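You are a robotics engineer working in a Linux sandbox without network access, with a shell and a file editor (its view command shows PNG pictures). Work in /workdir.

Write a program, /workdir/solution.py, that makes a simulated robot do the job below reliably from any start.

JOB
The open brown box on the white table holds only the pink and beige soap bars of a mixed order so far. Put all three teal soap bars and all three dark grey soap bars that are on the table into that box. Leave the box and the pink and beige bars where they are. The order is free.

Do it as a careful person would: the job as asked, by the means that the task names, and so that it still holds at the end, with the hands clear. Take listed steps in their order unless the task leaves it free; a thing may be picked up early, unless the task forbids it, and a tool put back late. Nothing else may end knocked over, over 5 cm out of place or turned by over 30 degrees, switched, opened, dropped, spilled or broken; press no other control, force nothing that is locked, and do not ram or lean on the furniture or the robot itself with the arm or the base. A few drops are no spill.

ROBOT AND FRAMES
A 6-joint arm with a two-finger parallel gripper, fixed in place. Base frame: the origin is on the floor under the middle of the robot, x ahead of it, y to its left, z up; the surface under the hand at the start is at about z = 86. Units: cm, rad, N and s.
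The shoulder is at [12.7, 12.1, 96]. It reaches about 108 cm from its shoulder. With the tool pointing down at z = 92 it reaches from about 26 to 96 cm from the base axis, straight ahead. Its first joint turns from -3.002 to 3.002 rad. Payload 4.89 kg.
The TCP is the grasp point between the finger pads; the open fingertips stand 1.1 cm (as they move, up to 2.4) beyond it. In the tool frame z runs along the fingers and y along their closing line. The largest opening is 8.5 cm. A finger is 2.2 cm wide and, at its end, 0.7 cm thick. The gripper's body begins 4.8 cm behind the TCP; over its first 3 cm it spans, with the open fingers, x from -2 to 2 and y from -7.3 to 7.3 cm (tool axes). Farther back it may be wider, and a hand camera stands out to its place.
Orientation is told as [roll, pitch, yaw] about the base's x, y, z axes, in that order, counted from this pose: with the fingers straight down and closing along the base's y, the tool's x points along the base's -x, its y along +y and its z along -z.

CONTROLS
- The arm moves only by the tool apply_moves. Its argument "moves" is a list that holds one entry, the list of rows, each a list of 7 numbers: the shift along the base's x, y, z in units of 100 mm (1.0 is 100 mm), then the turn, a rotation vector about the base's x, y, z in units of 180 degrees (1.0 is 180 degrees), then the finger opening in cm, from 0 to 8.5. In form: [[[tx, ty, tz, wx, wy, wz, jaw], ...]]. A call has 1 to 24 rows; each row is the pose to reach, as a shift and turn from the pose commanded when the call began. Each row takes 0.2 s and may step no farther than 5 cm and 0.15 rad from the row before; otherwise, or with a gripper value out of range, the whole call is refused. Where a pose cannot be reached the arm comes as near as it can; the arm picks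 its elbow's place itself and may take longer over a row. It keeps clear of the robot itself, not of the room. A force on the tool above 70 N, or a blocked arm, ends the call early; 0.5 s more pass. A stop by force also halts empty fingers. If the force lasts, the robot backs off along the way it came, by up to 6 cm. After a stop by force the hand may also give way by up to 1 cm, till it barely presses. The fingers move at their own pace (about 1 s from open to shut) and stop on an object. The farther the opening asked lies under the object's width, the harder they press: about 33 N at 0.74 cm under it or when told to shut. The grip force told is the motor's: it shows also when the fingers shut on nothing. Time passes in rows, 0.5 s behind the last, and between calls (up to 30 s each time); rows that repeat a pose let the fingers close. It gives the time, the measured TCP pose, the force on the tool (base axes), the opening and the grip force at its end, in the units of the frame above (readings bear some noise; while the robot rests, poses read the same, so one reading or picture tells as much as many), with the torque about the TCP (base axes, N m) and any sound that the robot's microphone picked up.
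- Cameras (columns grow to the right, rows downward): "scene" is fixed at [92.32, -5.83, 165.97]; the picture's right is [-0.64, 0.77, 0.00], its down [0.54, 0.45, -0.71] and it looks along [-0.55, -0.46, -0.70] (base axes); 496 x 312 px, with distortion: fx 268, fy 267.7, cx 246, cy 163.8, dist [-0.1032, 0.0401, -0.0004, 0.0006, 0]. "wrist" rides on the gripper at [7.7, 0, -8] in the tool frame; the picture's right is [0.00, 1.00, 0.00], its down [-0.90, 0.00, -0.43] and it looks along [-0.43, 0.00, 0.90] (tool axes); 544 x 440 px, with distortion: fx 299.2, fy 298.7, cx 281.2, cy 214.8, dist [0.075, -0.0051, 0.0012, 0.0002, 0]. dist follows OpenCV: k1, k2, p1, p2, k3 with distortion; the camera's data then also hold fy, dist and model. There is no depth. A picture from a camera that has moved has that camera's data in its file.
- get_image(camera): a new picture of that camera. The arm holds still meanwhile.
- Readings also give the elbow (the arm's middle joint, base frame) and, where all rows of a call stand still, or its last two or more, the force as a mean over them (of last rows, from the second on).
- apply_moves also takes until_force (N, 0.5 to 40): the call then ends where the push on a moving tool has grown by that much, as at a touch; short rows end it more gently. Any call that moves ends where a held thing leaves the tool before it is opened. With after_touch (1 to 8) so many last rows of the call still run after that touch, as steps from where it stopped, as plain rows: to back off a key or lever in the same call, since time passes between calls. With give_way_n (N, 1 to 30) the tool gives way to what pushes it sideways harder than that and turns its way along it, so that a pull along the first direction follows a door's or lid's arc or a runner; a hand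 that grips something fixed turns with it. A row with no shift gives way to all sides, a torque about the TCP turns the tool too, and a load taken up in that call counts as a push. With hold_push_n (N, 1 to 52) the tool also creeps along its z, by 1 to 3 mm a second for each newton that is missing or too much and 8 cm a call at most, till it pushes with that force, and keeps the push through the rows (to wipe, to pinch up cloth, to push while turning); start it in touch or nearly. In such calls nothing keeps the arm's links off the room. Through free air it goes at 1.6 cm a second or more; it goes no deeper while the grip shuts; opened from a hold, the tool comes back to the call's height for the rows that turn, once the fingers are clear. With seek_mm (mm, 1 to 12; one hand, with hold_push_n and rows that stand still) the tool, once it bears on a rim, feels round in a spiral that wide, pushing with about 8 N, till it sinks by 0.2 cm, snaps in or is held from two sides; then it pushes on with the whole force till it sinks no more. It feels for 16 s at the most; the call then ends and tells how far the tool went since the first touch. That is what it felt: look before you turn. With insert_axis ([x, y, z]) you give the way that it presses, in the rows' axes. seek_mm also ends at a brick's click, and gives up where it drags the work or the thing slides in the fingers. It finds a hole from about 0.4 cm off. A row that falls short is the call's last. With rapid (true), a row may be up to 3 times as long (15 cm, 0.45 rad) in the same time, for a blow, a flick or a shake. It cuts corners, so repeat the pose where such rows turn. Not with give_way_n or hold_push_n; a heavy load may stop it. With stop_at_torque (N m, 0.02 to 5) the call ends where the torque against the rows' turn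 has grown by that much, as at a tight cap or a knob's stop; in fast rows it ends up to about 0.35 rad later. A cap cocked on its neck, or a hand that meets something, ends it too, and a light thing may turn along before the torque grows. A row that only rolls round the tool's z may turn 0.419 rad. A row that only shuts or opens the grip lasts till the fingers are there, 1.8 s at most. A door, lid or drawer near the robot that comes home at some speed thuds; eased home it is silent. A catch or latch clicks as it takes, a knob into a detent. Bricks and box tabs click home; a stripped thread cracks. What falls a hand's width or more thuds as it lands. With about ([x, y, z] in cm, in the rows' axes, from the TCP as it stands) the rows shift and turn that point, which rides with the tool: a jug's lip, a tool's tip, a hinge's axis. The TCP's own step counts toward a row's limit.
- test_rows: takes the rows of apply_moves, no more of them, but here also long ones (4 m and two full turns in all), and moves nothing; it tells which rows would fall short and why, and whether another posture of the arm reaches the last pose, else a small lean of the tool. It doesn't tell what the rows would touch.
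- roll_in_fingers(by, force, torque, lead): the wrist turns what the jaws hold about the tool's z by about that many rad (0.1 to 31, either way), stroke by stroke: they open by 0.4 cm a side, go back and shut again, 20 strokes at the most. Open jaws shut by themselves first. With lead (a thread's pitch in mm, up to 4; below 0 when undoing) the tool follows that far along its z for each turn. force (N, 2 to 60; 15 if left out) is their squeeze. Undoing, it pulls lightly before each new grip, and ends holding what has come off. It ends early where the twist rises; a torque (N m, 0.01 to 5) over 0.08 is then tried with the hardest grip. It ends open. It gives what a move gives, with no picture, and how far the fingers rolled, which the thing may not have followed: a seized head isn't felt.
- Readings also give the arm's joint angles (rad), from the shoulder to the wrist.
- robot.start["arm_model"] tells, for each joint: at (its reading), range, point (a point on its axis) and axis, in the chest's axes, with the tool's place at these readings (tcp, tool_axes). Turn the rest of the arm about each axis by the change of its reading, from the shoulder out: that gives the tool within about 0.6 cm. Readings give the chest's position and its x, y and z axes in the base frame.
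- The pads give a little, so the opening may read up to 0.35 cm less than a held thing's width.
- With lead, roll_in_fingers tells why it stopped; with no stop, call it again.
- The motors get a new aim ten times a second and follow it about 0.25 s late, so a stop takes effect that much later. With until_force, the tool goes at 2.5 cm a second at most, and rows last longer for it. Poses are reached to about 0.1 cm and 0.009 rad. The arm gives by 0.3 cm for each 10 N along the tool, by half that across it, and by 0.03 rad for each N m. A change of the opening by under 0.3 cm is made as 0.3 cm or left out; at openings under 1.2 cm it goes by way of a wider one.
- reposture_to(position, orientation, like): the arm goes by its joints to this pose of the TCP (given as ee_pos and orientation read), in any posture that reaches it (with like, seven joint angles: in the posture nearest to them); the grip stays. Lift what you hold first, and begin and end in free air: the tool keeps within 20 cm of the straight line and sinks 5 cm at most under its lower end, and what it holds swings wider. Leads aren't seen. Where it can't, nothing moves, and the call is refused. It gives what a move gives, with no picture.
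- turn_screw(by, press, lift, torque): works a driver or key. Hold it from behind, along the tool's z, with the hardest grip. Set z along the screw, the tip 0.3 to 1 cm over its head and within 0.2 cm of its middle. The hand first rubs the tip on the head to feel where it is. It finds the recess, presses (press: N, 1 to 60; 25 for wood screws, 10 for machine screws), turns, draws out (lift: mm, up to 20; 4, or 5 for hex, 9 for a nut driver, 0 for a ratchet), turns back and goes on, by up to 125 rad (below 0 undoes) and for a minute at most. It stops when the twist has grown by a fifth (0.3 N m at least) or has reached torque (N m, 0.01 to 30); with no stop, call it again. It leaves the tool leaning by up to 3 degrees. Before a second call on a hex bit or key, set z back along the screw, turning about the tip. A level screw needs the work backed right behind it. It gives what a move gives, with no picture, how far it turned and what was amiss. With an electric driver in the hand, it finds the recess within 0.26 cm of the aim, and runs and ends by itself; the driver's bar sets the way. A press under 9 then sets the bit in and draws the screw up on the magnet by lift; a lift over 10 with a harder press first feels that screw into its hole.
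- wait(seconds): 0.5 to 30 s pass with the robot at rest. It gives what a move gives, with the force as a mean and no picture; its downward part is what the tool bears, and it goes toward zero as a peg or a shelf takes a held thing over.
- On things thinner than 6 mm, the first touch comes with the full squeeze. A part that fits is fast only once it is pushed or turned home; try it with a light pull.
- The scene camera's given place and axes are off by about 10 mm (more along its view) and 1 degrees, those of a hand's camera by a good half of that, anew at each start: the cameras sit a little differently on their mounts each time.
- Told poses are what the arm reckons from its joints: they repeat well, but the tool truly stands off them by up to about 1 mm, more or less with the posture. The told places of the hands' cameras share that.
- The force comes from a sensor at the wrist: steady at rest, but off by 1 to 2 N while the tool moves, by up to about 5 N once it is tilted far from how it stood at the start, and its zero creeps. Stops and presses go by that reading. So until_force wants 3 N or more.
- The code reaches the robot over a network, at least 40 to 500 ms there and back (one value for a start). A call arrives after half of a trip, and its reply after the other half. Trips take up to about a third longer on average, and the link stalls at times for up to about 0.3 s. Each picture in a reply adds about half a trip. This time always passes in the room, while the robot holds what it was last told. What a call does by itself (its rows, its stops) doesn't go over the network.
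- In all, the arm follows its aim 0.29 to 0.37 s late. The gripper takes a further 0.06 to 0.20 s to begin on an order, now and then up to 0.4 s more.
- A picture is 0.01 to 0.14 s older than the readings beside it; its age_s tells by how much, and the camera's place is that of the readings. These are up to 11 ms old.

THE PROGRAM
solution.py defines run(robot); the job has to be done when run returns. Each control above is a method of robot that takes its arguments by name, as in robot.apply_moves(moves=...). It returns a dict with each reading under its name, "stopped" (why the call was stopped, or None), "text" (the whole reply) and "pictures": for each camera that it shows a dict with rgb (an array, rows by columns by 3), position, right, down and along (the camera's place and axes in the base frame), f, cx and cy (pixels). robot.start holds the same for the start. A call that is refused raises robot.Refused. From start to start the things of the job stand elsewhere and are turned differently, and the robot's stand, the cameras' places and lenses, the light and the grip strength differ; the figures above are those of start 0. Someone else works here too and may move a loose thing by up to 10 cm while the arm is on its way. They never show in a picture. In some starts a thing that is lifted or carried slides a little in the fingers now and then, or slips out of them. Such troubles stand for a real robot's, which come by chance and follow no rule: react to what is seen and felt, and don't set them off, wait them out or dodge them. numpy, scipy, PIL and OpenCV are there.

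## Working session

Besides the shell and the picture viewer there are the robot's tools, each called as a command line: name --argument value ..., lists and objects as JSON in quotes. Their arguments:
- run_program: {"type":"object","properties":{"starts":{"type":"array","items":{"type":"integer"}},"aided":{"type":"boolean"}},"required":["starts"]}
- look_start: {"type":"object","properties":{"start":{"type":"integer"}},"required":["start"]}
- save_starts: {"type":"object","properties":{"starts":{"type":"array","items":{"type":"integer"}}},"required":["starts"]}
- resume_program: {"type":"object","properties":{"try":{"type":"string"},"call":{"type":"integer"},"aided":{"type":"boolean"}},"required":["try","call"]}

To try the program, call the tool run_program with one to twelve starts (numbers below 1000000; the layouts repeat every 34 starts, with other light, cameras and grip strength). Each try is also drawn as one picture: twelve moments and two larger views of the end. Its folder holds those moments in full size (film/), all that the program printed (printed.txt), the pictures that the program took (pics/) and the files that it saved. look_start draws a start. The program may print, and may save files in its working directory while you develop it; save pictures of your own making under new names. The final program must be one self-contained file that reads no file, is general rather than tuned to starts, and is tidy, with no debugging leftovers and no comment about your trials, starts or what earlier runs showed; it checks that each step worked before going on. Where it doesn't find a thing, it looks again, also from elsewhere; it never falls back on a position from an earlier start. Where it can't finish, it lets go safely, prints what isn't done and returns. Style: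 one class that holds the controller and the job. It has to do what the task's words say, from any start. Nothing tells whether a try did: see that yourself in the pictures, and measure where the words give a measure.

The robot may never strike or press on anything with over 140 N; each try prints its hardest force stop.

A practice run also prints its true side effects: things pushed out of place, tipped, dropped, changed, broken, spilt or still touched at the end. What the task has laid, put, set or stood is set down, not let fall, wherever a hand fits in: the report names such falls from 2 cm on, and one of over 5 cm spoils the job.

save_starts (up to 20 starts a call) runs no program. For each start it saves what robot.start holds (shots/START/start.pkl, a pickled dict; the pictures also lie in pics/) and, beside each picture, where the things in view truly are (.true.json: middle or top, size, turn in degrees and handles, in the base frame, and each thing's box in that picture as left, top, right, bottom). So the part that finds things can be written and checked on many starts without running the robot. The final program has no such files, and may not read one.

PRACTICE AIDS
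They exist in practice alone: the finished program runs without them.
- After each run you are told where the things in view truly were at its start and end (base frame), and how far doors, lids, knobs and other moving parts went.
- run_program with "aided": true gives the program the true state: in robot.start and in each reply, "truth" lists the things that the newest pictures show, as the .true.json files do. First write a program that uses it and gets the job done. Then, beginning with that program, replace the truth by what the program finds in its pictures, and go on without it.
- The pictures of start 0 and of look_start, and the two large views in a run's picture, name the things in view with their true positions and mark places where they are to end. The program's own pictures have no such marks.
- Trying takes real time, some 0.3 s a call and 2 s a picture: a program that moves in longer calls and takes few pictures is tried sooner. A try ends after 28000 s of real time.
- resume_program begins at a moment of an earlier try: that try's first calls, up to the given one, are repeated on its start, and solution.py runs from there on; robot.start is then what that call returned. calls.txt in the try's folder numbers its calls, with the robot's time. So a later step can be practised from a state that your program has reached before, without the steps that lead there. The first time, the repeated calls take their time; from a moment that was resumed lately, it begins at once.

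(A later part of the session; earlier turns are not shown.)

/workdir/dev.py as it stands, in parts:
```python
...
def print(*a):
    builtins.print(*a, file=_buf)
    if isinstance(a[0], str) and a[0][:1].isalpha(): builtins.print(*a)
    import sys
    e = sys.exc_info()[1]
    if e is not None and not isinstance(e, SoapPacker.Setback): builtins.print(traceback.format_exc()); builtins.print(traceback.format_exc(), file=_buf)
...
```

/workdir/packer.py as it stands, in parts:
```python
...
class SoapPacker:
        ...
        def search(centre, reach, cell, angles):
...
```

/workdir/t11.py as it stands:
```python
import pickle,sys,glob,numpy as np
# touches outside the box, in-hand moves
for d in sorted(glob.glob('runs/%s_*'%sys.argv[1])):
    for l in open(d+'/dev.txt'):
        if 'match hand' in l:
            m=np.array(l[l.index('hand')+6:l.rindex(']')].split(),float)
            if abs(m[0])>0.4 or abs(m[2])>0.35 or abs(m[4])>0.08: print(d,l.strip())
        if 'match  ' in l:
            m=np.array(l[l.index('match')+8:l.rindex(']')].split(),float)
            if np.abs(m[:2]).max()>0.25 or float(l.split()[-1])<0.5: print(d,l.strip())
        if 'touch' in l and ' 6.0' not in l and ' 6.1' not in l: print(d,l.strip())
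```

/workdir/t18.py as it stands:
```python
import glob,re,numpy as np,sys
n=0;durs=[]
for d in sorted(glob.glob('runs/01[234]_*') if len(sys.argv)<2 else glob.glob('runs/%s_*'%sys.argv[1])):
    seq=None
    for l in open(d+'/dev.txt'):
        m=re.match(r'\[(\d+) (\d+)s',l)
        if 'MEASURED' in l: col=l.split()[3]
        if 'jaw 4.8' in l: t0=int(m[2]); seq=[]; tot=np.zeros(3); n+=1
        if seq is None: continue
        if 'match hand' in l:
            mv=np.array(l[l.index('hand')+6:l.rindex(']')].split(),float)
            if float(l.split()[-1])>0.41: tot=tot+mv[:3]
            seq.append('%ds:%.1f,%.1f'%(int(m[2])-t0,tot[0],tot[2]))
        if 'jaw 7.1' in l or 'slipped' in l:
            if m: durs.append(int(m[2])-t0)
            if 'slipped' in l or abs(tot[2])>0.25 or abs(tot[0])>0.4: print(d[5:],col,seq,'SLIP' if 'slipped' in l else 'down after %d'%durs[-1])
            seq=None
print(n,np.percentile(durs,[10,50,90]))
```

run_program --starts '[33,3,4,5,8,12,21,25,62,65,48,57]'

```text
start 33: the program ran to its end; ended at 560 s after 343 calls; force stops 0; side effects: none; picture: runs/016_start33/film.png
truly, at the start (base frame, cm): soap bar middle [41.0, -73.7, 87.0], turned 37.0 degrees; storage box middle [21.9, -57.3, 93.0], turned -135.0 degrees; soap bar middle [31.7, -31.7, 87.0], turned -45.0 degrees; soap bar middle [59.8, -43.4, 89.1], turned -167.0 degrees; soap bar middle [65.4, -48.9, 89.1], turned 23.0 degrees; soap bar middle [76.6, -41.1, 89.1], turned 160.0 degrees; soap bar middle [69.4, -56.8, 88.6], turned 167.0 degrees; right box-two latch middle [11.4, -67.8, 98.2], turned to 170.0 degrees (shut 0.0, open 170.0); left box-two latch middle [32.4, -46.8, 98.2], turned to 170.0 degrees (shut 0.0, open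 170.0); soap bar middle [15.3, -59.0, 87.3], turned -135.0 degrees; soap bar middle [23.6, -50.7, 87.3], turned -135.0 degrees; soap bar middle [20.2, -63.9, 87.3], turned -135.0 degrees; soap bar middle [28.5, -55.6, 87.3], turned -135.0 degrees
truly, at the end (base frame, cm): soap bar middle [23.9, -53.7, 91.5], turned -46.0 degrees; storage box middle [21.9, -57.3, 93.0], turned -135.0 degrees; soap bar middle [19.5, -61.1, 91.5], turned -46.0 degrees; soap bar middle [24.9, -54.2, 93.6], turned -45.0 degrees; soap bar middle [18.7, -60.3, 93.6], turned -46.0 degrees; soap bar middle [24.6, -54.5, 89.4], turned 135.0 degrees; soap bar middle [18.7, -60.4, 89.4], turned 134.0 degrees; right box-two latch middle [11.4, -67.8, 98.2], turned to 170.0 degrees (shut 0.0, open 170.0); left box-two latch middle [32.4, -46.8, 98.2], turned to 170.0 degrees (shut 0.0, open 170.0); soap bar middle [15.3, -59.0, 87.3], turned -135.0 degrees; soap bar middle [23.6, -50.7, 87.3], turned -135.0 degrees; soap bar middle [20.2, -63.9, 87.3], turned -135.0 degrees; soap bar middle [28.5, -55.6, 87.3], turned -135.0 degrees
truly, parts that move: right box-two latch turns from 0 (shut) to 170 (open) degrees: 170 at the start, 170 to 170 on the way, 170 at the end; left box-two latch turns from 0 (shut) to 170 (open) degrees: 170 at the start, 170 to 170 on the way, 170 at the end
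Looking again: a teal bar is hemmed in, others go first.
Looking again: a teal bar is hemmed in, others go first.
Looking again: the bar has slipped out of the fingers.
Done: all teal and dark grey bars lie in the box.
cpu 112

start 3: the program ran to its end; ended at 642 s after 366 calls; force stops 0; side effects: none; picture: runs/016_start3/film.png
truly, at the start (base frame, cm): soap bar middle [35.6, -76.5, 87.0], turned 48.0 degrees; storage box middle [18.4, -60.8, 93.0], turned -135.0 degrees; soap bar middle [28.4, -40.0, 87.0], turned -20.0 degrees; soap bar middle [56.3, -47.0, 89.1], turned -167.0 degrees; soap bar middle [61.9, -52.4, 89.1], turned 23.0 degrees; soap bar middle [73.0, -44.6, 89.1], turned 160.0 degrees; soap bar middle [65.9, -60.3, 88.6], turned 167.0 degrees; left box-two latch middle [28.9, -50.3, 98.2], turned to 170.0 degrees (shut 0.0, open 170.0); right box-two latch middle [7.9, -71.3, 98.2], turned to 170.0 degrees (shut 0.0, open 170.0); soap bar middle [20.1, -54.2, 87.3], turned -135.0 degrees; soap bar middle [11.8, -62.5, 87.3], turned -135.0 degrees; soap bar middle [25.0, -59.1, 87.3], turned -135.0 degrees; soap bar middle [16.7, -67.4, 87.3], turned -135.0 degrees
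truly, at the end (base frame, cm): soap bar middle [20.5, -57.4, 91.5], turned -45.0 degrees; storage box middle [18.4, -60.8, 93.0], turned -135.0 degrees; soap bar middle [16.0, -64.3, 91.5], turned -45.0 degrees; soap bar middle [16.0, -64.3, 93.6], turned 134.0 degrees; soap bar middle [21.2, -57.8, 93.6], turned -46.0 degrees; soap bar middle [21.4, -57.8, 89.4], turned 136.0 degrees; soap bar middle [15.9, -64.2, 89.4], turned 134.0 degrees; left box-two latch middle [28.9, -50.3, 98.2], turned to 170.0 degrees (shut 0.0, open 170.0); right box-two latch middle [7.9, -71.3, 98.2], turned to 170.0 degrees (shut 0.0, open 170.0); soap bar middle [20.1, -54.2, 87.3], turned -135.0 degrees; soap bar middle [11.8, -62.5, 87.3], turned -135.0 degrees; soap bar middle [25.0, -59.1, 87.3], turned -135.0 degrees; soap bar middle [16.7, -67.4, 87.3], turned -135.0 degrees
truly, parts that move: left box-two latch turns from 0 (shut) to 170 (open) degrees: 170 at the start, 170 to 170 on the way, 170 at the end; right box-two latch turns from 0 (shut) to 170 (open) degrees: 170 at the start, 170 to 170 on the way, 170 at the end
Looking again: a teal bar is hemmed in, others go first.
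Looking again: a teal bar is hemmed in, others go first.
Looking again: the bar has slipped out of the fingers.
Done: all teal and dark grey bars lie in the box.
cpu 119

start 4: the program ran to its end; ended at 495 s after 314 calls; force stops 0; side effects: none; picture: runs/016_start4/film.png
truly, at the start (base frame, cm): soap bar middle [35.4, -69.6, 87.0], turned -60.0 degrees; storage box middle [14.9, -57.3, 93.0], turned -135.0 degrees; soap bar middle [23.8, -31.4, 87.0], turned -179.0 degrees; soap bar middle [52.7, -43.4, 89.1], turned -167.0 degrees; soap bar middle [58.3, -48.9, 89.1], turned 23.0 degrees; soap bar middle [69.5, -41.1, 89.1], turned 160.0 degrees; soap bar middle [62.3, -56.8, 88.6], turned 167.0 degrees; left box-two latch middle [25.4, -46.8, 98.2], turned to 170.0 degrees (shut 0.0, open 170.0); right box-two latch middle [4.4, -67.8, 98.2], turned to 170.0 degrees (shut 0.0, open 170.0); soap bar middle [16.5, -50.7, 87.3], turned -135.0 degrees; soap bar middle [8.3, -59.0, 87.3], turned -135.0 degrees; soap bar middle [21.5, -55.6, 87.3], turned -135.0 degrees; soap bar middle [13.2, -63.9, 87.3], turned -135.0 degrees
truly, at the end (base frame, cm): soap bar middle [12.9, -61.4, 91.5], turned -46.0 degrees; storage box middle [14.9, -57.3, 93.0], turned -135.0 degrees; soap bar middle [18.2, -55.5, 91.5], turned 135.0 degrees; soap bar middle [11.9, -60.2, 93.6], turned 135.0 degrees; soap bar middle [17.9, -54.3, 93.6], turned -44.0 degrees; soap bar middle [11.8, -60.4, 89.4], turned 134.0 degrees; soap bar middle [16.7, -54.1, 89.4], turned 135.0 degrees; left box-two latch middle [25.4, -46.8, 98.2], turned to 170.0 degrees (shut 0.0, open 170.0); right box-two latch middle [4.4, -67.8, 98.2], turned to 170.0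 degrees (shut 0.0, open 170.0); soap bar middle [16.5, -50.7, 87.3], turned -135.0 degrees; soap bar middle [8.3, -59.0, 87.3], turned -135.0 degrees; soap bar middle [21.5, -55.6, 87.3], turned -135.0 degrees; soap bar middle [13.2, -63.9, 87.3], turned -135.0 degrees
truly, parts that move: left box-two latch turns from 0 (shut) to 170 (open) degrees: 170 at the start, 170 to 170 on the way, 170 at the end; right box-two latch turns from 0 (shut) to 170 (open) degrees: 170 at the start, 170 to 170 on the way, 170 at the end
Looking again: a teal bar is hemmed in, others go first.
Looking again: a teal bar is hemmed in, others go first.
Done: all teal and dark grey bars lie in the box.
cpu 106

start 5: the program ran to its end; ended at 563 s after 318 calls; force stops 0; side effects: none; picture: runs/016_start5/film.png
truly, at the start (base frame, cm): 
truly, at the end (base frame, cm): soap bar middle [32.8, -55.0, 91.5], turned 134.0 degrees; storage box middle [29.0, -57.3, 93.0], turned -135.0 degrees; soap bar middle [27.1, -61.1, 91.5], turned -45.0 degrees; soap bar middle [26.1, -60.3, 93.6], turned 134.0 degrees; soap bar middle [32.7, -55.0, 93.6], turned -46.0 degrees; soap bar middle [26.8, -61.0, 89.4], turned 135.0 degrees; soap bar middle [32.6, -55.0, 89.4], turned 134.0 degrees; right box-two latch middle [18.5, -67.8, 98.2], turned to 170.0 degrees (shut 0.0, open 170.0); soap bar middle [22.4, -59.0, 87.3], turned -135.0 degrees; left box-two latch middle [39.5, -46.8, 98.2], turned to 170.0 degrees (shut 0.0, open 170.0); soap bar middle [30.7, -50.7, 87.3], turned -135.0 degrees; soap bar middle [27.3, -63.9, 87.3], turned -135.0 degrees; soap bar middle [35.6, -55.6, 87.3], turned -135.0 degrees
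truly, parts that move: left box-two latch turns from 0 (shut) to 170 (open) degrees: 170 at the start, 170 to 170 on the way, 170 at the end; right box-two latch turns from 0 (shut) to 170 (open) degrees: 170 at the start, 170 to 170 on the way, 170 at the end
Looking again: a teal bar is hemmed in, others go first.
Looking again: a teal bar is hemmed in, others go first.
Done: all teal and dark grey bars lie in the box.
cpu 105

start 8: the program ran to its end; ended at 536 s after 343 calls; force stops 0; side effects: none; picture: runs/016_start8/film.png
truly, at the start (base frame, cm): soap bar middle [44.1, -64.0, 87.0], turned -166.0 degrees; storage box middle [21.9, -50.2, 93.0], turned -135.0 degrees; soap bar middle [24.3, -19.4, 87.0], turned 152.0 degrees; soap bar middle [59.8, -36.4, 89.1], turned -167.0 degrees; soap bar middle [65.4, -41.8, 89.1], turned 23.0 degrees; soap bar middle [76.6, -34.0, 89.1], turned 160.0 degrees; soap bar middle [69.4, -49.7, 88.6], turned 167.0 degrees; right box-two latch middle [11.4, -60.7, 98.2], turned to 170.0 degrees (shut 0.0, open 170.0); soap bar middle [15.3, -51.9, 87.3], turned -135.0 degrees; left box-two latch middle [32.4, -39.7, 98.2], turned to 170.0 degrees (shut 0.0, open 170.0); soap bar middle [20.2, -56.8, 87.3], turned -135.0 degrees; soap bar middle [23.6, -43.6, 87.3], turned -135.0 degrees; soap bar middle [28.5, -48.5, 87.3], turned -135.0 degrees
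truly, at the end (base frame, cm): soap bar middle [19.0, -53.3, 91.5], turned 135.0 degrees; storage box middle [21.9, -50.2, 93.0], turned -135.0 degrees; soap bar middle [25.6, -47.8, 91.5], turned 136.0 degrees; soap bar middle [24.9, -47.3, 93.6], turned 135.0 degrees; soap bar middle [18.9, -53.3, 93.6], turned -45.0 degrees; soap bar middle [24.9, -47.2, 89.4], turned 135.0 degrees; soap bar middle [18.3, -52.6, 89.4], turned 136.0 degrees; right box-two latch middle [11.4, -60.7, 98.2], turned to 170.0 degrees (shut 0.0, open 170.0); left box-two latch middle [32.4, -39.7, 98.2], turned to 170.0 degrees (shut 0.0, open 170.0); soap bar middle [15.3, -51.9, 87.3], turned -135.0 degrees; soap bar middle [20.2, -56.8, 87.3], turned -135.0 degrees; soap bar middle [23.6, -43.6, 87.3], turned -135.0 degrees; soap bar middle [28.5, -48.5, 87.3], turned -135.0 degrees
truly, parts that move: right box-two latch turns from 0 (shut) to 170 (open) degrees: 170 at the start, 170 to 170 on the way, 170 at the end; left box-two latch turns from 0 (shut) to 170 (open) degrees: 170 at the start, 170 to 170 on the way, 170 at the end
Looking again: a teal bar is hemmed in, others go first.
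Looking again: a teal bar is hemmed in, others go first.
Looking again: a dark grey bar has been moved.
Looking again: a dark grey bar is not where it was.
Done: all teal and dark grey bars lie in the box.
cpu 118

start 12: the program ran to its end; ended at 633 s after 320 calls; force stops 0; side effects: none; picture: runs/016_start12/film.png
truly, at the start (base frame, cm): soap bar middle [37.8, -68.4, 87.0], turned 1.0 degrees; storage box middle [18.4, -53.7, 93.0], turned -135.0 degrees; soap bar middle [16.6, -23.6, 87.0], turned -150.0 degrees; soap bar middle [56.3, -39.9, 89.1], turned -167.0 degrees; soap bar middle [61.9, -45.4, 89.1], turned 23.0 degrees; soap bar middle [73.0, -37.5, 89.1], turned 160.0 degrees; soap bar middle [65.9, -53.2, 88.6], turned 167.0 degrees; left box-two latch middle [28.9, -43.2, 98.2], turned to 170.0 degrees (shut 0.0, open 170.0); soap bar middle [20.1, -47.1, 87.3], turned -135.0 degrees
truly, at the end (base frame, cm): soap bar middle [21.5, -51.2, 91.5], turned -45.0 degrees; storage box middle [18.4, -53.7, 93.0], turned -135.0 degrees; soap bar middle [15.3, -56.6, 91.5], turned 136.0 degrees; soap bar middle [20.4, -50.1, 93.6], turned 135.0 degrees; soap bar middle [14.7, -56.1, 93.6], turned -45.0 degrees; soap bar middle [15.4, -56.9, 89.4], turned 136.0 degrees; soap bar middle [20.6, -50.3, 89.4], turned 136.0 degrees; right box-two latch middle [7.9, -64.2, 98.2], turned to 170.0 degrees (shut 0.0, open 170.0); left box-two latch middle [28.9, -43.2, 98.2], turned to 170.0 degrees (shut 0.0, open 170.0); soap bar middle [11.8, -55.4, 87.3], turned -135.0 degrees; soap bar middle [20.1, -47.1, 87.3], turned -135.0 degrees; soap bar middle [16.7, -60.3, 87.3], turned -135.0 degrees; soap bar middle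 [25.0, -52.1, 87.3], turned -135.0 degrees
truly, parts that move: left box-two latch turns from 0 (shut) to 170 (open) degrees: 170 at the start, 170 to 170 on the way, 170 at the end; right box-two latch turns from 0 (shut) to 170 (open) degrees: 170 at the start, 170 to 170 on the way, 170 at the end
Looking again: a teal bar is hemmed in, others go first.
Looking again: a teal bar is hemmed in, others go first.
Done: all teal and dark grey bars lie in the box.
cpu 108

start 21: the program ran to its end; ended at 669 s after 309 calls; force stops 0; side effects: none; picture: runs/016_start21/film.png
truly, at the start (base frame, cm): soap bar middle [37.5, -68.6, 87.0], turned -125.0 degrees; storage box middle [15.6, -57.3, 93.0], turned -131.0 degrees; soap bar middle [27.7, -33.0, 87.0], turned 44.0 degrees; soap bar middle [52.7, -43.5, 89.1], turned -167.0 degrees; soap bar middle [58.3, -48.9, 89.1], turned 23.0 degrees; soap bar middle [69.5, -41.1, 89.1], turned 160.0 degrees; soap bar middle [62.3, -56.8, 88.6], turned 167.0 degrees
truly, at the end (base frame, cm): soap bar middle [12.6, -60.6, 93.6], turned 139.0 degrees; storage box middle [15.6, -57.3, 93.0], turned -131.0 degrees; soap bar middle [17.2, -54.1, 91.5], turned -40.0 degrees; soap bar middle [18.5, -55.3, 89.4], turned 140.0 degrees; soap bar middle [17.8, -54.5, 93.6], turned -41.0 degrees; soap bar middle [12.5, -60.6, 89.4], turned 140.0 degrees; soap bar middle [13.5, -61.3, 91.5], turned 140.0 degrees; left box-two latch middle [25.2, -46.0, 98.2], turned to 170.0 degrees (shut 0.0, open 170.0); right box-two latch middle [5.9, -68.5, 98.2], turned to 170.0 degrees (shut 0.0, open 170.0); soap bar middle [16.7, -50.6, 87.3], turned -131.0 degrees; soap bar middle [9.1, -59.4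, 87.3], turned -131.0 degrees; soap bar middle [22.0, -55.1, 87.3], turned -131.0 degrees; soap bar middle [14.4, -64.0, 87.3], turned -131.0 degrees
truly, parts that move: left box-two latch turns from 0 (shut) to 170 (open) degrees: 170 at the start, 170 to 170 on the way, 170 at the end; right box-two latch turns from 0 (shut) to 170 (open) degrees: 170 at the start, 170 to 170 on the way, 170 at the end
Looking again: a teal bar is hemmed in, others go first.
Done: all teal and dark grey bars lie in the box.
cpu 99

start 25: the program ran to its end; ended at 507 s after 339 calls; force stops 0; side effects: none; picture: runs/016_start25/film.png
truly, at the start (base frame, cm): soap bar middle [33.9, -74.0, 87.0], turned -32.0 degrees; storage box middle [18.4, -53.7, 93.0], turned -135.0 degrees; soap bar middle [17.9, -26.7, 87.0], turned 97.0 degrees; soap bar middle [56.3, -39.9, 89.1], turned -167.0 degrees; soap bar middle [61.9, -45.4, 89.1], turned 23.0 degrees; soap bar middle [73.0, -37.5, 89.1], turned 160.0 degrees; soap bar middle [65.9, -53.2, 88.6], turned 167.0 degrees
truly, at the end (base frame, cm): soap bar middle [15.4, -56.6, 93.6], turned -44.0 degrees; storage box middle [18.4, -53.7, 93.0], turned -135.0 degrees; soap bar middle [16.1, -57.5, 91.5], turned 135.0 degrees; soap bar middle [21.4, -50.6, 91.5], turned 135.0 degrees; soap bar middle [21.8, -50.1, 93.6], turned -45.0 degrees; soap bar middle [15.5, -56.8, 89.4], turned 136.0 degrees; soap bar middle [21.3, -50.7, 89.4], turned 135.0 degrees; right box-two latch middle [7.9, -64.2, 98.2], turned to 170.0 degrees (shut 0.0, open 170.0); left box-two latch middle [28.9, -43.2, 98.2], turned to 170.0 degrees (shut 0.0, open 170.0); soap bar middle [11.8, -55.4, 87.3],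 turned -135.0 degrees; soap bar middle [20.1, -47.1, 87.3], turned -135.0 degrees; soap bar middle [16.7, -60.3, 87.3], turned -135.0 degrees; soap bar middle [25.0, -52.1, 87.3], turned -135.0 degrees
truly, parts that move: left box-two latch turns from 0 (shut) to 170 (open) degrees: 170 at the start, 170 to 170 on the way, 170 at the end; right box-two latch turns from 0 (shut) to 170 (open) degrees: 170 at the start, 170 to 170 on the way, 170 at the end
Looking again: a teal bar is hemmed in, others go first.
Looking again: a teal bar is hemmed in, others go first.
Looking again: a dark grey bar has been moved.
Done: all teal and dark grey bars lie in the box.
cpu 116

start 62: the program ran to its end; ended at 663 s after 406 calls; force stops 0; side effects: none; picture: runs/016_start62/film.png
truly, at the start (base frame, cm): 
truly, at the end (base frame, cm): soap bar middle [22.1, -56.2, 91.5], turned 135.0 degrees; storage box middle [25.5, -53.7, 93.0], turned -135.0 degrees; soap bar middle [28.4, -50.8, 91.5], turned -45.0 degrees; soap bar middle [28.4, -50.7, 93.6], turned 135.0 degrees; soap bar middle [22.1, -57.1, 93.6], turned -45.0 degrees; soap bar middle [22.6, -56.8, 89.4], turned 136.0 degrees; soap bar middle [28.0, -50.4, 89.4], turned 136.0 degrees; right box-two latch middle [15.0, -64.2, 98.2], turned to 170.0 degrees (shut 0.0, open 170.0); left box-two latch middle [36.0, -43.2, 98.2], turned to 170.0 degrees (shut 0.0, open 170.0); soap bar middle [18.9, -55.4, 87.3], turned -135.0 degrees; soap bar middle [27.1, -47.1, 87.3], turned -135.0 degrees; soap bar middle [23.8, -60.3, 87.3], turned -135.0 degrees; soap bar middle [32.1, -52.1, 87.3], turned -135.0 degrees
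truly, parts that move: left box-two latch turns from 0 (shut) to 170 (open) degrees: 170 at the start, 170 to 170 on the way, 170 at the end; right box-two latch turns from 0 (shut) to 170 (open) degrees: 170 at the start, 170 to 170 on the way, 170 at the end
Looking again: a teal bar is hemmed in, others go first.
Looking again: a teal bar is hemmed in, others go first.
Looking again: the bar has slipped out of the fingers.
Looking again: the bar has slipped out of the fingers.
Looking again: the bar has slipped out of the fingers.
Done: all teal and dark grey bars lie in the box.
cpu 140

start 65: the program ran to its end; ended at 606 s after 341 calls; force stops 0; side effects: none; picture: runs/016_start65/film.png
truly, at the start (base frame, cm): 
truly, at the end (base frame, cm): soap bar middle [15.4, -56.7, 93.6], turned -46.0 degrees; storage box middle [18.4, -53.7, 93.0], turned -135.0 degrees; soap bar middle [16.4, -57.4, 91.5], turned 134.0 degrees; soap bar middle [21.4, -50.7, 91.5], turned 134.0 degrees; soap bar middle [21.5, -50.8, 93.6], turned -46.0 degrees; soap bar middle [14.9, -55.9, 89.4], turned 135.0 degrees; right box-two latch middle [7.9, -64.2, 98.2], turned to 170.0 degrees (shut 0.0, open 170.0); left box-two latch middle [28.9, -43.2, 98.2], turned to 170.0 degrees (shut 0.0, open 170.0); soap bar middle [11.8, -55.4, 87.3], turned -135.0 degrees; soap bar middle [20.1, -47.1, 87.3], turned -135.0 degrees; soap bar middle [16.7, -60.3, 87.3], turned -135.0 degrees; soap bar middle [25.0, -52.1, 87.3], turned -135.0 degrees
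truly, parts that move: left box-two latch turns from 0 (shut) to 170 (open) degrees: 170 at the start, 170 to 170 on the way, 170 at the end; right box-two latch turns from 0 (shut) to 170 (open) degrees: 170 at the start, 170 to 170 on the way, 170 at the end
Looking again: a teal bar is hemmed in, others go first.
Looking again: a teal bar is hemmed in, others go first.
Looking again: a dark grey bar has been moved.
Done: all teal and dark grey bars lie in the box.
cpu 118

start 48: the program ran to its end; ended at 562 s after 316 calls; force stops 0; side effects: none; picture: runs/016_start48/film.png
truly, at the start (base frame, cm): soap bar middle [41.0, -62.9, 87.0], turned 12.0 degrees; storage box middle [21.9, -50.2, 93.0], turned -135.0 degrees; soap bar middle [30.5, -25.4, 87.0], turned 39.0 degrees; soap bar middle [59.8, -36.4, 89.1], turned -167.0 degrees; soap bar middle [65.4, -41.8, 89.1], turned 23.0 degrees; soap bar middle [76.6, -34.0, 89.1], turned 160.0 degrees; soap bar middle [69.4, -49.7, 88.6], turned 167.0 degrees; left box-two latch middle [32.4, -39.7, 98.2], turned to 170.0 degrees (shut 0.0, open 170.0)
truly, at the end (base frame, cm): soap bar middle [19.4, -53.9, 91.5], turned -46.0 degrees; storage box middle [21.9, -50.2, 93.0], turned -135.0 degrees; soap bar middle [24.8, -47.4, 91.5], turned -46.0 degrees; soap bar middle [24.7, -47.3, 93.6], turned 135.0 degrees; soap bar middle [18.8, -53.2, 93.6], turned -46.0 degrees; soap bar middle [24.9, -47.4, 89.4], turned 135.0 degrees; soap bar middle [18.1, -52.6, 89.4], turned 134.0 degrees; right box-two latch middle [11.4, -60.7, 98.2], turned to 170.0 degrees (shut 0.0, open 170.0); left box-two latch middle [32.4, -39.7, 98.2], turned to 170.0 degrees (shut 0.0, open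 170.0); soap bar middle [15.3, -51.9, 87.3], turned -135.0 degrees; soap bar middle [20.3, -56.8, 87.3], turned -135.0 degrees; soap bar middle [23.6, -43.6, 87.3], turned -135.0 degrees; soap bar middle [28.5, -48.5, 87.3], turned -135.0 degrees
truly, parts that move: left box-two latch turns from 0 (shut) to 170 (open) degrees: 170 at the start, 170 to 170 on the way, 170 at the end; right box-two latch turns from 0 (shut) to 170 (open) degrees: 170 at the start, 170 to 170 on the way, 170 at the end
Looking again: a teal bar is hemmed in, others go first.
Looking again: a teal bar is hemmed in, others go first.
Done: all teal and dark grey bars lie in the box.
cpu 106

start 57: the program ran to its end; ended at 550 s after 321 calls; force stops 0; side effects: none; picture: runs/016_start57/film.png
truly, at the start (base frame, cm): soap bar middle [45.0, -75.9, 87.0], turned 158.0 degrees; storage box middle [25.5, -60.8, 93.0], turned -135.0 degrees; soap bar middle [26.8, -35.3, 87.0], turned 28.0 degrees; soap bar middle [63.3, -47.0, 89.1], turned -167.0 degrees; soap bar middle [68.9, -52.4, 89.1], turned 23.0 degrees; soap bar middle [80.1, -44.6, 89.1], turned 160.0 degrees; soap bar middle [72.9, -60.3, 88.6], turned 167.0 degrees; left box-two latch middle [36.0, -50.3, 98.2], turned to 170.0 degrees (shut 0.0, open 170.0); soap bar middle [27.1, -54.2, 87.3], turned -135.0 degrees
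truly, at the end (base frame, cm): soap bar middle [21.3, -62.8, 91.5], turned -44.0 degrees; storage box middle [25.5, -60.8, 93.0], turned -135.0 degrees; soap bar middle [28.4, -57.6, 91.5], turned -45.0 degrees; soap bar middle [28.4, -57.7, 93.6], turned 134.0 degrees; soap bar middle [23.1, -64.5, 93.6], turned 135.0 degrees; soap bar middle [23.0, -64.0, 89.4], turned 136.0 degrees; right box-two latch middle [15.0, -71.3, 98.2], turned to 170.0 degrees (shut 0.0, open 170.0); left box-two latch middle [36.0, -50.3, 98.2], turned to 170.0 degrees (shut 0.0, open 170.0); soap bar middle [18.9, -62.5, 87.3], turned -135.0 degrees; soap bar middle [27.1, -54.2, 87.3], turned -135.0 degrees; soap bar middle [23.8, -67.4, 87.3], turned -135.0 degrees; soap bar middle [32.1, -59.1, 87.3], turned -135.0 degrees
truly, parts that move: left box-two latch turns from 0 (shut) to 170 (open) degrees: 170 at the start, 170 to 170 on the way, 170 at the end; right box-two latch turns from 0 (shut) to 170 (open) degrees: 170 at the start, 170 to 170 on the way, 170 at the end
Looking again: a teal bar is hemmed in, others go first.
Looking again: a teal bar is hemmed in, others go first.
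Done: all teal and dark grey bars lie in the box.
cpu 105
```

```bash
cd /workdir; python3 t18.py 016; grep -H "in place False\|out of reach\|Traceback\|SLIDE" runs/016_*/dev.txt | cut -c1-220; grep -H "left the tool" runs/016_*/dev.txt | cut -c1-150; python3 t11.py 016 | cut -c1-150; python3 - <<'E'
import glob,re,numpy as np
g=[];dz=[]
for d in sorted(glob.glob('/workdir/runs/016_*')):
    L=open(d+'/dev.txt').readlines(); slip=False
    for k,l in enumerate(L):
        if 'slipped' in l: slip=True
        if 'jaw 7.1' in l: slip=False
        if 'LAY' in l: z=float(re.search(r'LAY \[([^\]]*)',l)[1].split()[2])
        if 'touch' in l and 'LAY' in L[k-1]: dz.append(float(re.search(r't=\S+ \[([^\]]*)',l)[1].split(',')[2])-z)
        if 'growth' in l: g.append((float(l.split()[-1]),slip,d[-7:]))
        m=re.match(r'\[(\d+) \d+s\] box (\d+)',l)
        if m and int(m[2])>4:
            bars=[x for x in L[k+1:k+12] if x.startswith('['+m[1]+' ') and ' bar ' in x]
            sc=[(x.split()[3][0],re.search(r's=([\d.]+)',x)[1]) for x in bars]
            if len(bars) not in (0,6) or any(float(s)<0.62 for _,s in sc): print(d[-7:],m[1],sc)
print('laid',sorted(a for a,b,c in g if not b)[:12])
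print('slip',sorted(a for a,b,c in g if b))
print('touch - plan',np.round(np.sort(dz)[[0,1,2,len(dz)//2,-3,-2,-1]],2),len(dz))
E
```

```text
016_start12 teal ['3s:0.0,0.0', '15s:0.1,-0.8'] down after 24
016_start12 dark ['3s:0.0,0.0', '12s:0.1,-0.6'] down after 22
016_start12 dark ['3s:0.0,0.0', '11s:-0.3,-0.3'] down after 21
016_start3 teal ['2s:-0.0,0.0', '12s:-0.1,-0.5'] down after 20
016_start3 teal [] SLIP
016_start33 dark ['2s:-0.1,-0.2', '10s:-0.3,-0.3'] down after 18
016_start33 teal [] SLIP
016_start62 teal ['2s:-0.0,0.0', '12s:-0.1,-0.3'] down after 20
016_start62 dark ['2s:0.0,-0.0', '11s:0.0,-0.3'] down after 19
016_start62 dark ['2s:-0.0,0.0', '10s:-0.0,-0.3'] down after 18
016_start62 dark ['2s:0.1,0.0'] SLIP
016_start62 dark [] SLIP
016_start62 teal ['2s:0.0,0.0'] SLIP
016_start62 teal ['2s:0.0,-0.0', '10s:0.0,-0.3'] down after 18
016_start8 teal ['2s:-0.0,0.0', '10s:-0.1,-0.3'] down after 18
016_start8 teal ['2s:0.0,0.0', '10s:-0.2,-0.3'] down after 18
77 [17. 19. 22.]
runs/016_start3/dev.txt:[160 258s] SLIDE [-0.   -0.74  3.77] rpy [ 0.01 -0.29 -1.92] shift [0. 5. 0.] cost 0.69 0.8s
runs/016_start3/dev.txt:   [254] t=461.4 [66.28, -50.52, 96.41] [-0.4, 0.7, -0.3] 4.85 ['stopped in row 5: the held thing left the tool; the commanded
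runs/016_start33/dev.txt:   [263] t=440.2 [61.5, -43.24, 96.27] [0.4, 0.0, -0.3] 4.84 ['stopped in row 5: the held thing left the tool; the commanded 
runs/016_start62/dev.txt:   [200] t=341.3 [35.97, -33.67, 113.05] [-0.3, -0.2, 0.5] 4.84 ['heard: thud', 'stopped in row 6: the held thing left the to
runs/016_start62/dev.txt:   [233] t=393.5 [38.85, -29.52, 94.12] [0.4, 0.0, 0.1] 4.84 ['stopped in row 5: the held thing left the tool; the commanded 
runs/016_start62/dev.txt:   [327] t=554.5 [69.48, -45.17, 102.6] [0.0, 0.5, -0.1] 4.84 ['stopped in row 7: the held thing left the tool; the commanded
runs/016_start12 [100 190s] match hand [ 0.07  0.05 -0.79  0.    0.   -0.01] 0.89
runs/016_start12 [133 262s] match hand [ 0.13  0.05 -0.64  0.   -0.2   0.  ] 0.75
runs/016_start25 [192 295s] match  [-0.88 -1.    0.    0.    0.    0.11] 0.14
runs/016_start3 [104 164s] match hand [-0.08  0.07 -0.52  0.   -0.02 -0.01] 0.88
runs/016_start3 [166] t=283.8 [28.81, -39.32, 90.74] [-0.3, 1.0, -0.4] 1.48 ['stopped in row 20: touch']
runs/016_start33 [234 391s] match hand [ 0.15 -0.03 -0.04  0.   -0.12  0.  ] 0.57
runs/016_start65 [157 288s] match  [ 0.48  0.4   0.    0.    0.   -0.05] 0.09
runs/016_start8 [157 250s] match  [ 1.   -0.83  0.    0.    0.    0.1 ] 0.20
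start33 48 [('t', '0.97'), ('t', '0.92'), ('t', '0.85'), ('d', '0.79'), ('d', '0.77'), ('d', '0.60')]
start62 406 [('d', '0.51')]
_start8 48 [('t', '0.99'), ('t', '0.95'), ('t', '0.88'), ('d', '0.85'), ('d', '0.82'), ('d', '0.82'), ('d', '0.58')]
laid [60.1, 60.3, 61.8, 63.8, 64.8, 67.9, 68.0, 70.9, 71.4, 72.2, 72.5, 75.0]
slip [0.0, 0.0, 0.0, 5.8, 25.0]
touch - plan [-0.88 -0.85 -0.65  0.05  0.19  0.43  0.54] 72
```

View /workdir/runs/016_start62/film.png

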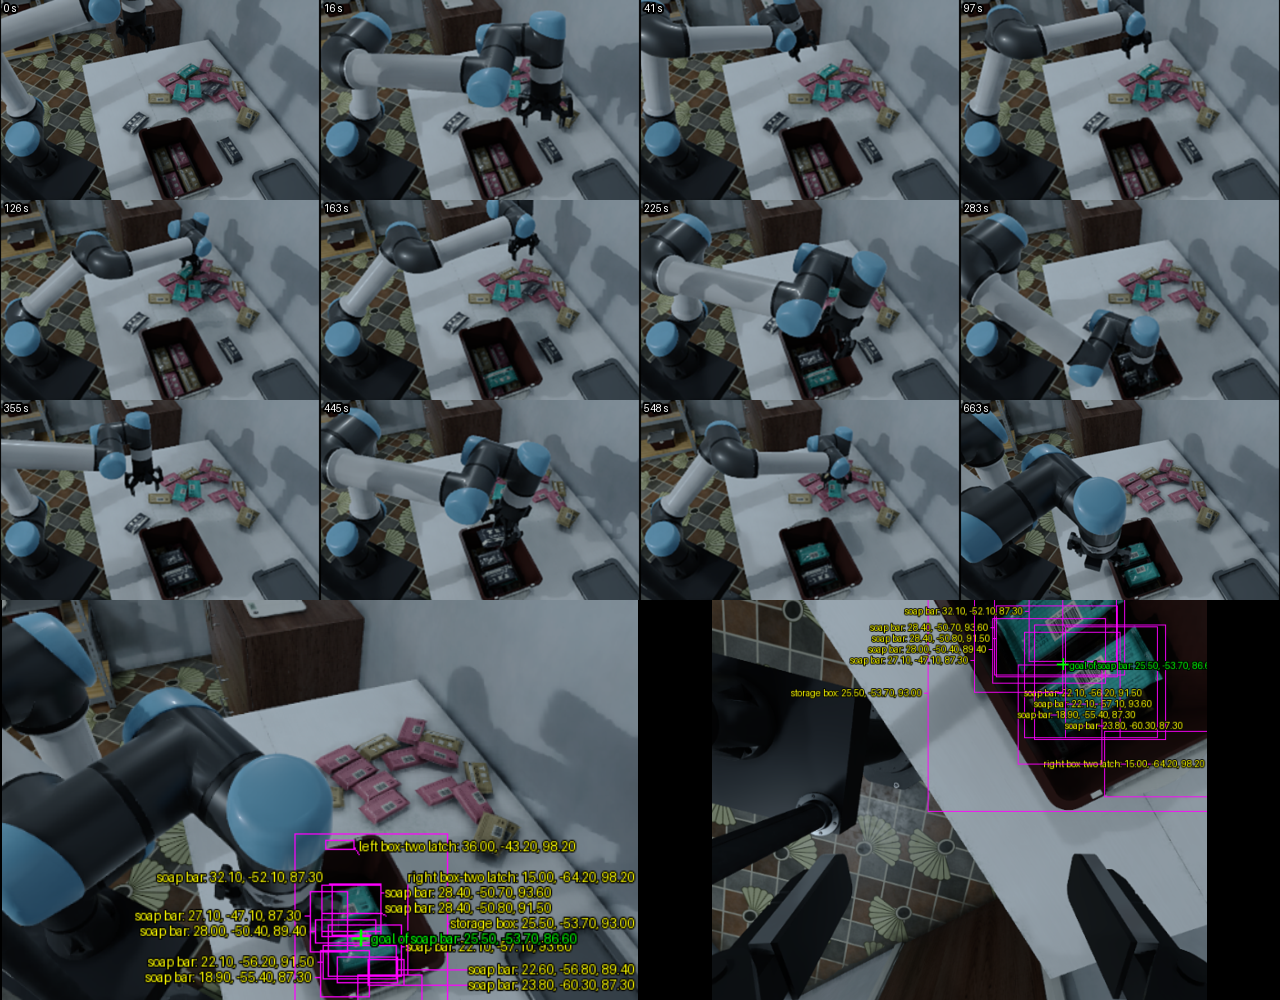

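```bash
cd /workdir; grep -h "^\[406 .* bar" runs/016_start62/dev.txt; grep -h "^\[48 .* bar dark" runs/016_start8/dev.txt runs/014_start59/dev.txt runs/016_start33/dev.txt; grep -h "^\[46 .* bar dark" runs/012_start7/dev.txt; sed -n '/has been moved/,+22p' runs/016_start8/dev.txt | cut -c1-160; grep -n -A3 -B8 "133 262s" runs/016_start12/dev.txt | cut -c1-170
```

```text
[406 663s]   bar dark grey [ 35.57 -86.54  86.31] rpy [ 2.  1. 14.] s=0.51 own=0.94 con=1.51
[48 52s]   bar dark grey [ 69.21 -49.48  88.66] rpy [ 21.  -8. 167.] s=0.85 own=0.73 con=2.16
[48 52s]   bar dark grey [ 23.87 -19.27  87.05] rpy [ -0.  -0. 158.] s=0.82 own=0.58 con=2.97
[48 52s]   bar dark grey [ 44.44 -63.79  87.14] rpy [ 2.  1. 21.] s=0.82 own=0.61 con=2.85
[48 52s]   bar dark grey [ 35.01 -83.35  86.31] rpy [  3.  -5. 158.] s=0.58 own=0.93 con=1.50
[48 70s]   bar dark grey [ 34.11 -74.66  87.16] rpy [ -2.   0. 145.] s=0.78 own=0.59 con=2.57
[48 70s]   bar dark grey [ 65.98 -53.1   88.64] rpy [ 22.  -8. 167.] s=0.76 own=0.62 con=2.02
[48 70s]   bar dark grey [ 17.84 -26.14  87.09] rpy [-2.  0. 96.] s=0.76 own=0.48 con=2.46
[48 70s]   bar dark grey [ 39.93 -96.24  86.37] rpy [  0.   0. 139.] s=0.45 own=0.88 con=1.94
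[48 50s]   bar dark grey [ 68.9  -56.87  88.64] rpy [ 21.  -7. 165.] s=0.79 own=0.59 con=1.86
[48 50s]   bar dark grey [ 40.78 -74.    87.12] rpy [ 0. -0. 37.] s=0.77 own=0.61 con=2.37
[48 50s]   bar dark grey [ 31.79 -32.57  87.09] rpy [ -0.  -1. 115.] s=0.60 own=0.47 con=2.46
[46 62s]   bar dark grey [ 69.12 -56.59  88.61] rpy [ 20.  -7. 165.] s=0.85 own=0.63 con=2.06
[46 62s]   bar dark grey [ 35.8  -76.6   87.08] rpy [  1.   0. 135.] s=0.80 own=0.64 con=2.67
[46 62s]   bar dark grey [ 33.   -35.1   86.98] rpy [1. 1. 6.] s=0.72 own=0.53 con=2.80
[46 62s]   bar dark grey [  42.96 -104.74   86.31] rpy [-0. -0. 45.] s=0.48 own=0.77 con=2.29
Looking again: a dark grey bar has been moved.
[166 260s]   bar dark grey [ 24.38 -19.45  87.02] rpy [ -0.  -0. 154.] s=0.87 own=0.63 con=3.41
[166 260s] MEASURED dark grey [ 24.38 -19.45  87.02] rpy [ -0.  -0. 152.] s=0.87 own=0.63 con=3.41
[167 260s] GRASP dark grey [ 24.4 -19.5  88.1] in bar [0.   0.   1.12] rpy [ 0.01  0.   -0.48] open 8.40 bite 0.78 cost 0.28 gap 6.8  1.6s
[170 276s] match  [-0.03 -0.05  0.    0.    0.    0.  ] 0.85
[172 280s] match  [-0.05 -0.03  0.    0.    0.    0.  ] 0.82
[173 282s] jaw 4.8 [24.38, -19.47, 88.14] 6.07 40.2 [-1.0, 0.4, 0.7]
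[176 284s] match hand [0.03 0.   0.   0.   0.   0.  ] 0.99
[177 287s] LAY [ 4.2  -0.91 92.8 ] [-0.   -0.01 -0.78] gap 1.27 cost 4.73 0.1s
[179 291s] match hand [-0.05  0.    0.    0.    0.    0.  ] 0.93
[179 291s] in place True
[179 291s] LAY [ 4.2  -0.96 92.8 ] [-0.   -0.01 -0.78] gap 1.31 cost 4.73 0.1s
   [181] t=297.8 [25.69, -47.89, 92.66] [-1.2, -0.2, 0.8] 6.07 ['stopped in row 14: touch']
[182 299s] jaw 7.1 [25.69, -47.89, 92.66] 7.13 0.1 [-1.0, 0.0, 0.8]
[191 308s] box 4 [ 22.03 -50.21] 45.5 score 1.65
[191 308s] growth 107.4
Looking again: a dark grey bar is not where it was.
[207 330s]   bar dark grey [ 39.1  -60.24  87.08] rpy [ 1.  1. 10.] s=0.89 own=0.68 con=3.61
[215 340s]   bar dark grey [ 38.98 -60.07  87.16] rpy [ 0.  0. 10.] s=0.90 own=0.69 con=3.47
[215 340s] MEASURED dark grey [ 38.98 -60.07  87.16] rpy [ 0.  0. 10.] s=0.90 own=0.69 con=3.47
[216 340s] GRASP dark grey [ 39.3 -60.   88.4] in bar [ 0.28 -0.    1.2 ] rpy [0.01 0.16 0.17] open 8.40 bite 0.85 cost 0.26 gap 2.6  1.4s
[219 352s] match  [0.   0.02 0.   0.   0.   0.  ] 0.89
[221 356s] match  [0. 0. 0. 0. 0. 0.] 0.82
42-[120 226s]   bar teal [ 56.24 -39.94  89.18] rpy [ 0. -1. 12.] s=0.72 own=0.78 con=1.56
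43-[120 226s] MEASURED dark grey [ 65.82 -53.26  88.55] rpy [ 20.  -9. 167.] s=0.87 own=0.78 con=2.42
44-[121 226s] GRASP dark grey [ 68.2 -53.6  89.4] in bar [-2.22  0.28  1.2 ] rpy [-0.35  0.02 -0.17] open 7.85 bite 0.85 cost 1.51 gap 23.9  1.5s
45-[124 242s] match  [0.02 0.   0.   0.   0.   0.  ] 0.80
46-[126 247s] match  [-0.02  0.    0.    0.    0.    0.  ] 0.79
47-[127 250s] jaw 4.8 [68.28, -53.63, 89.46] 6.07 23.4 [0.8, 0.6, 1.0]
48-[130 253s] match hand [0.   0.   0.04 0.   0.01 0.  ] 0.85
49-[131 257s] LAY [ 4.2  -3.29 90.74] [ 0.   -0.16 -0.78] gap 1.11 cost 2.76 0.1s
50:[133 262s] match hand [ 0.13  0.05 -0.64  0.   -0.2   0.  ] 0.75
51:[133 262s] in place True
52:[133 262s] LAY [ 4.15 -1.5  90.96] [-0.    0.04 -0.78] gap 1.27 cost 2.59 0.1s
53-   [135] t=269.7 [22.39, -52.09, 90.97] [0.2, 0.5, 0.6] 6.07 ['stopped in row 13: touch']
54-[136 272s] jaw 7.1 [22.36, -52.02, 90.96] 7.15 0.0 [0.0, 0.6, 0.7]
55-[145 284s] box 4 [ 18.36 -53.92] 45.5 score 1.58
```

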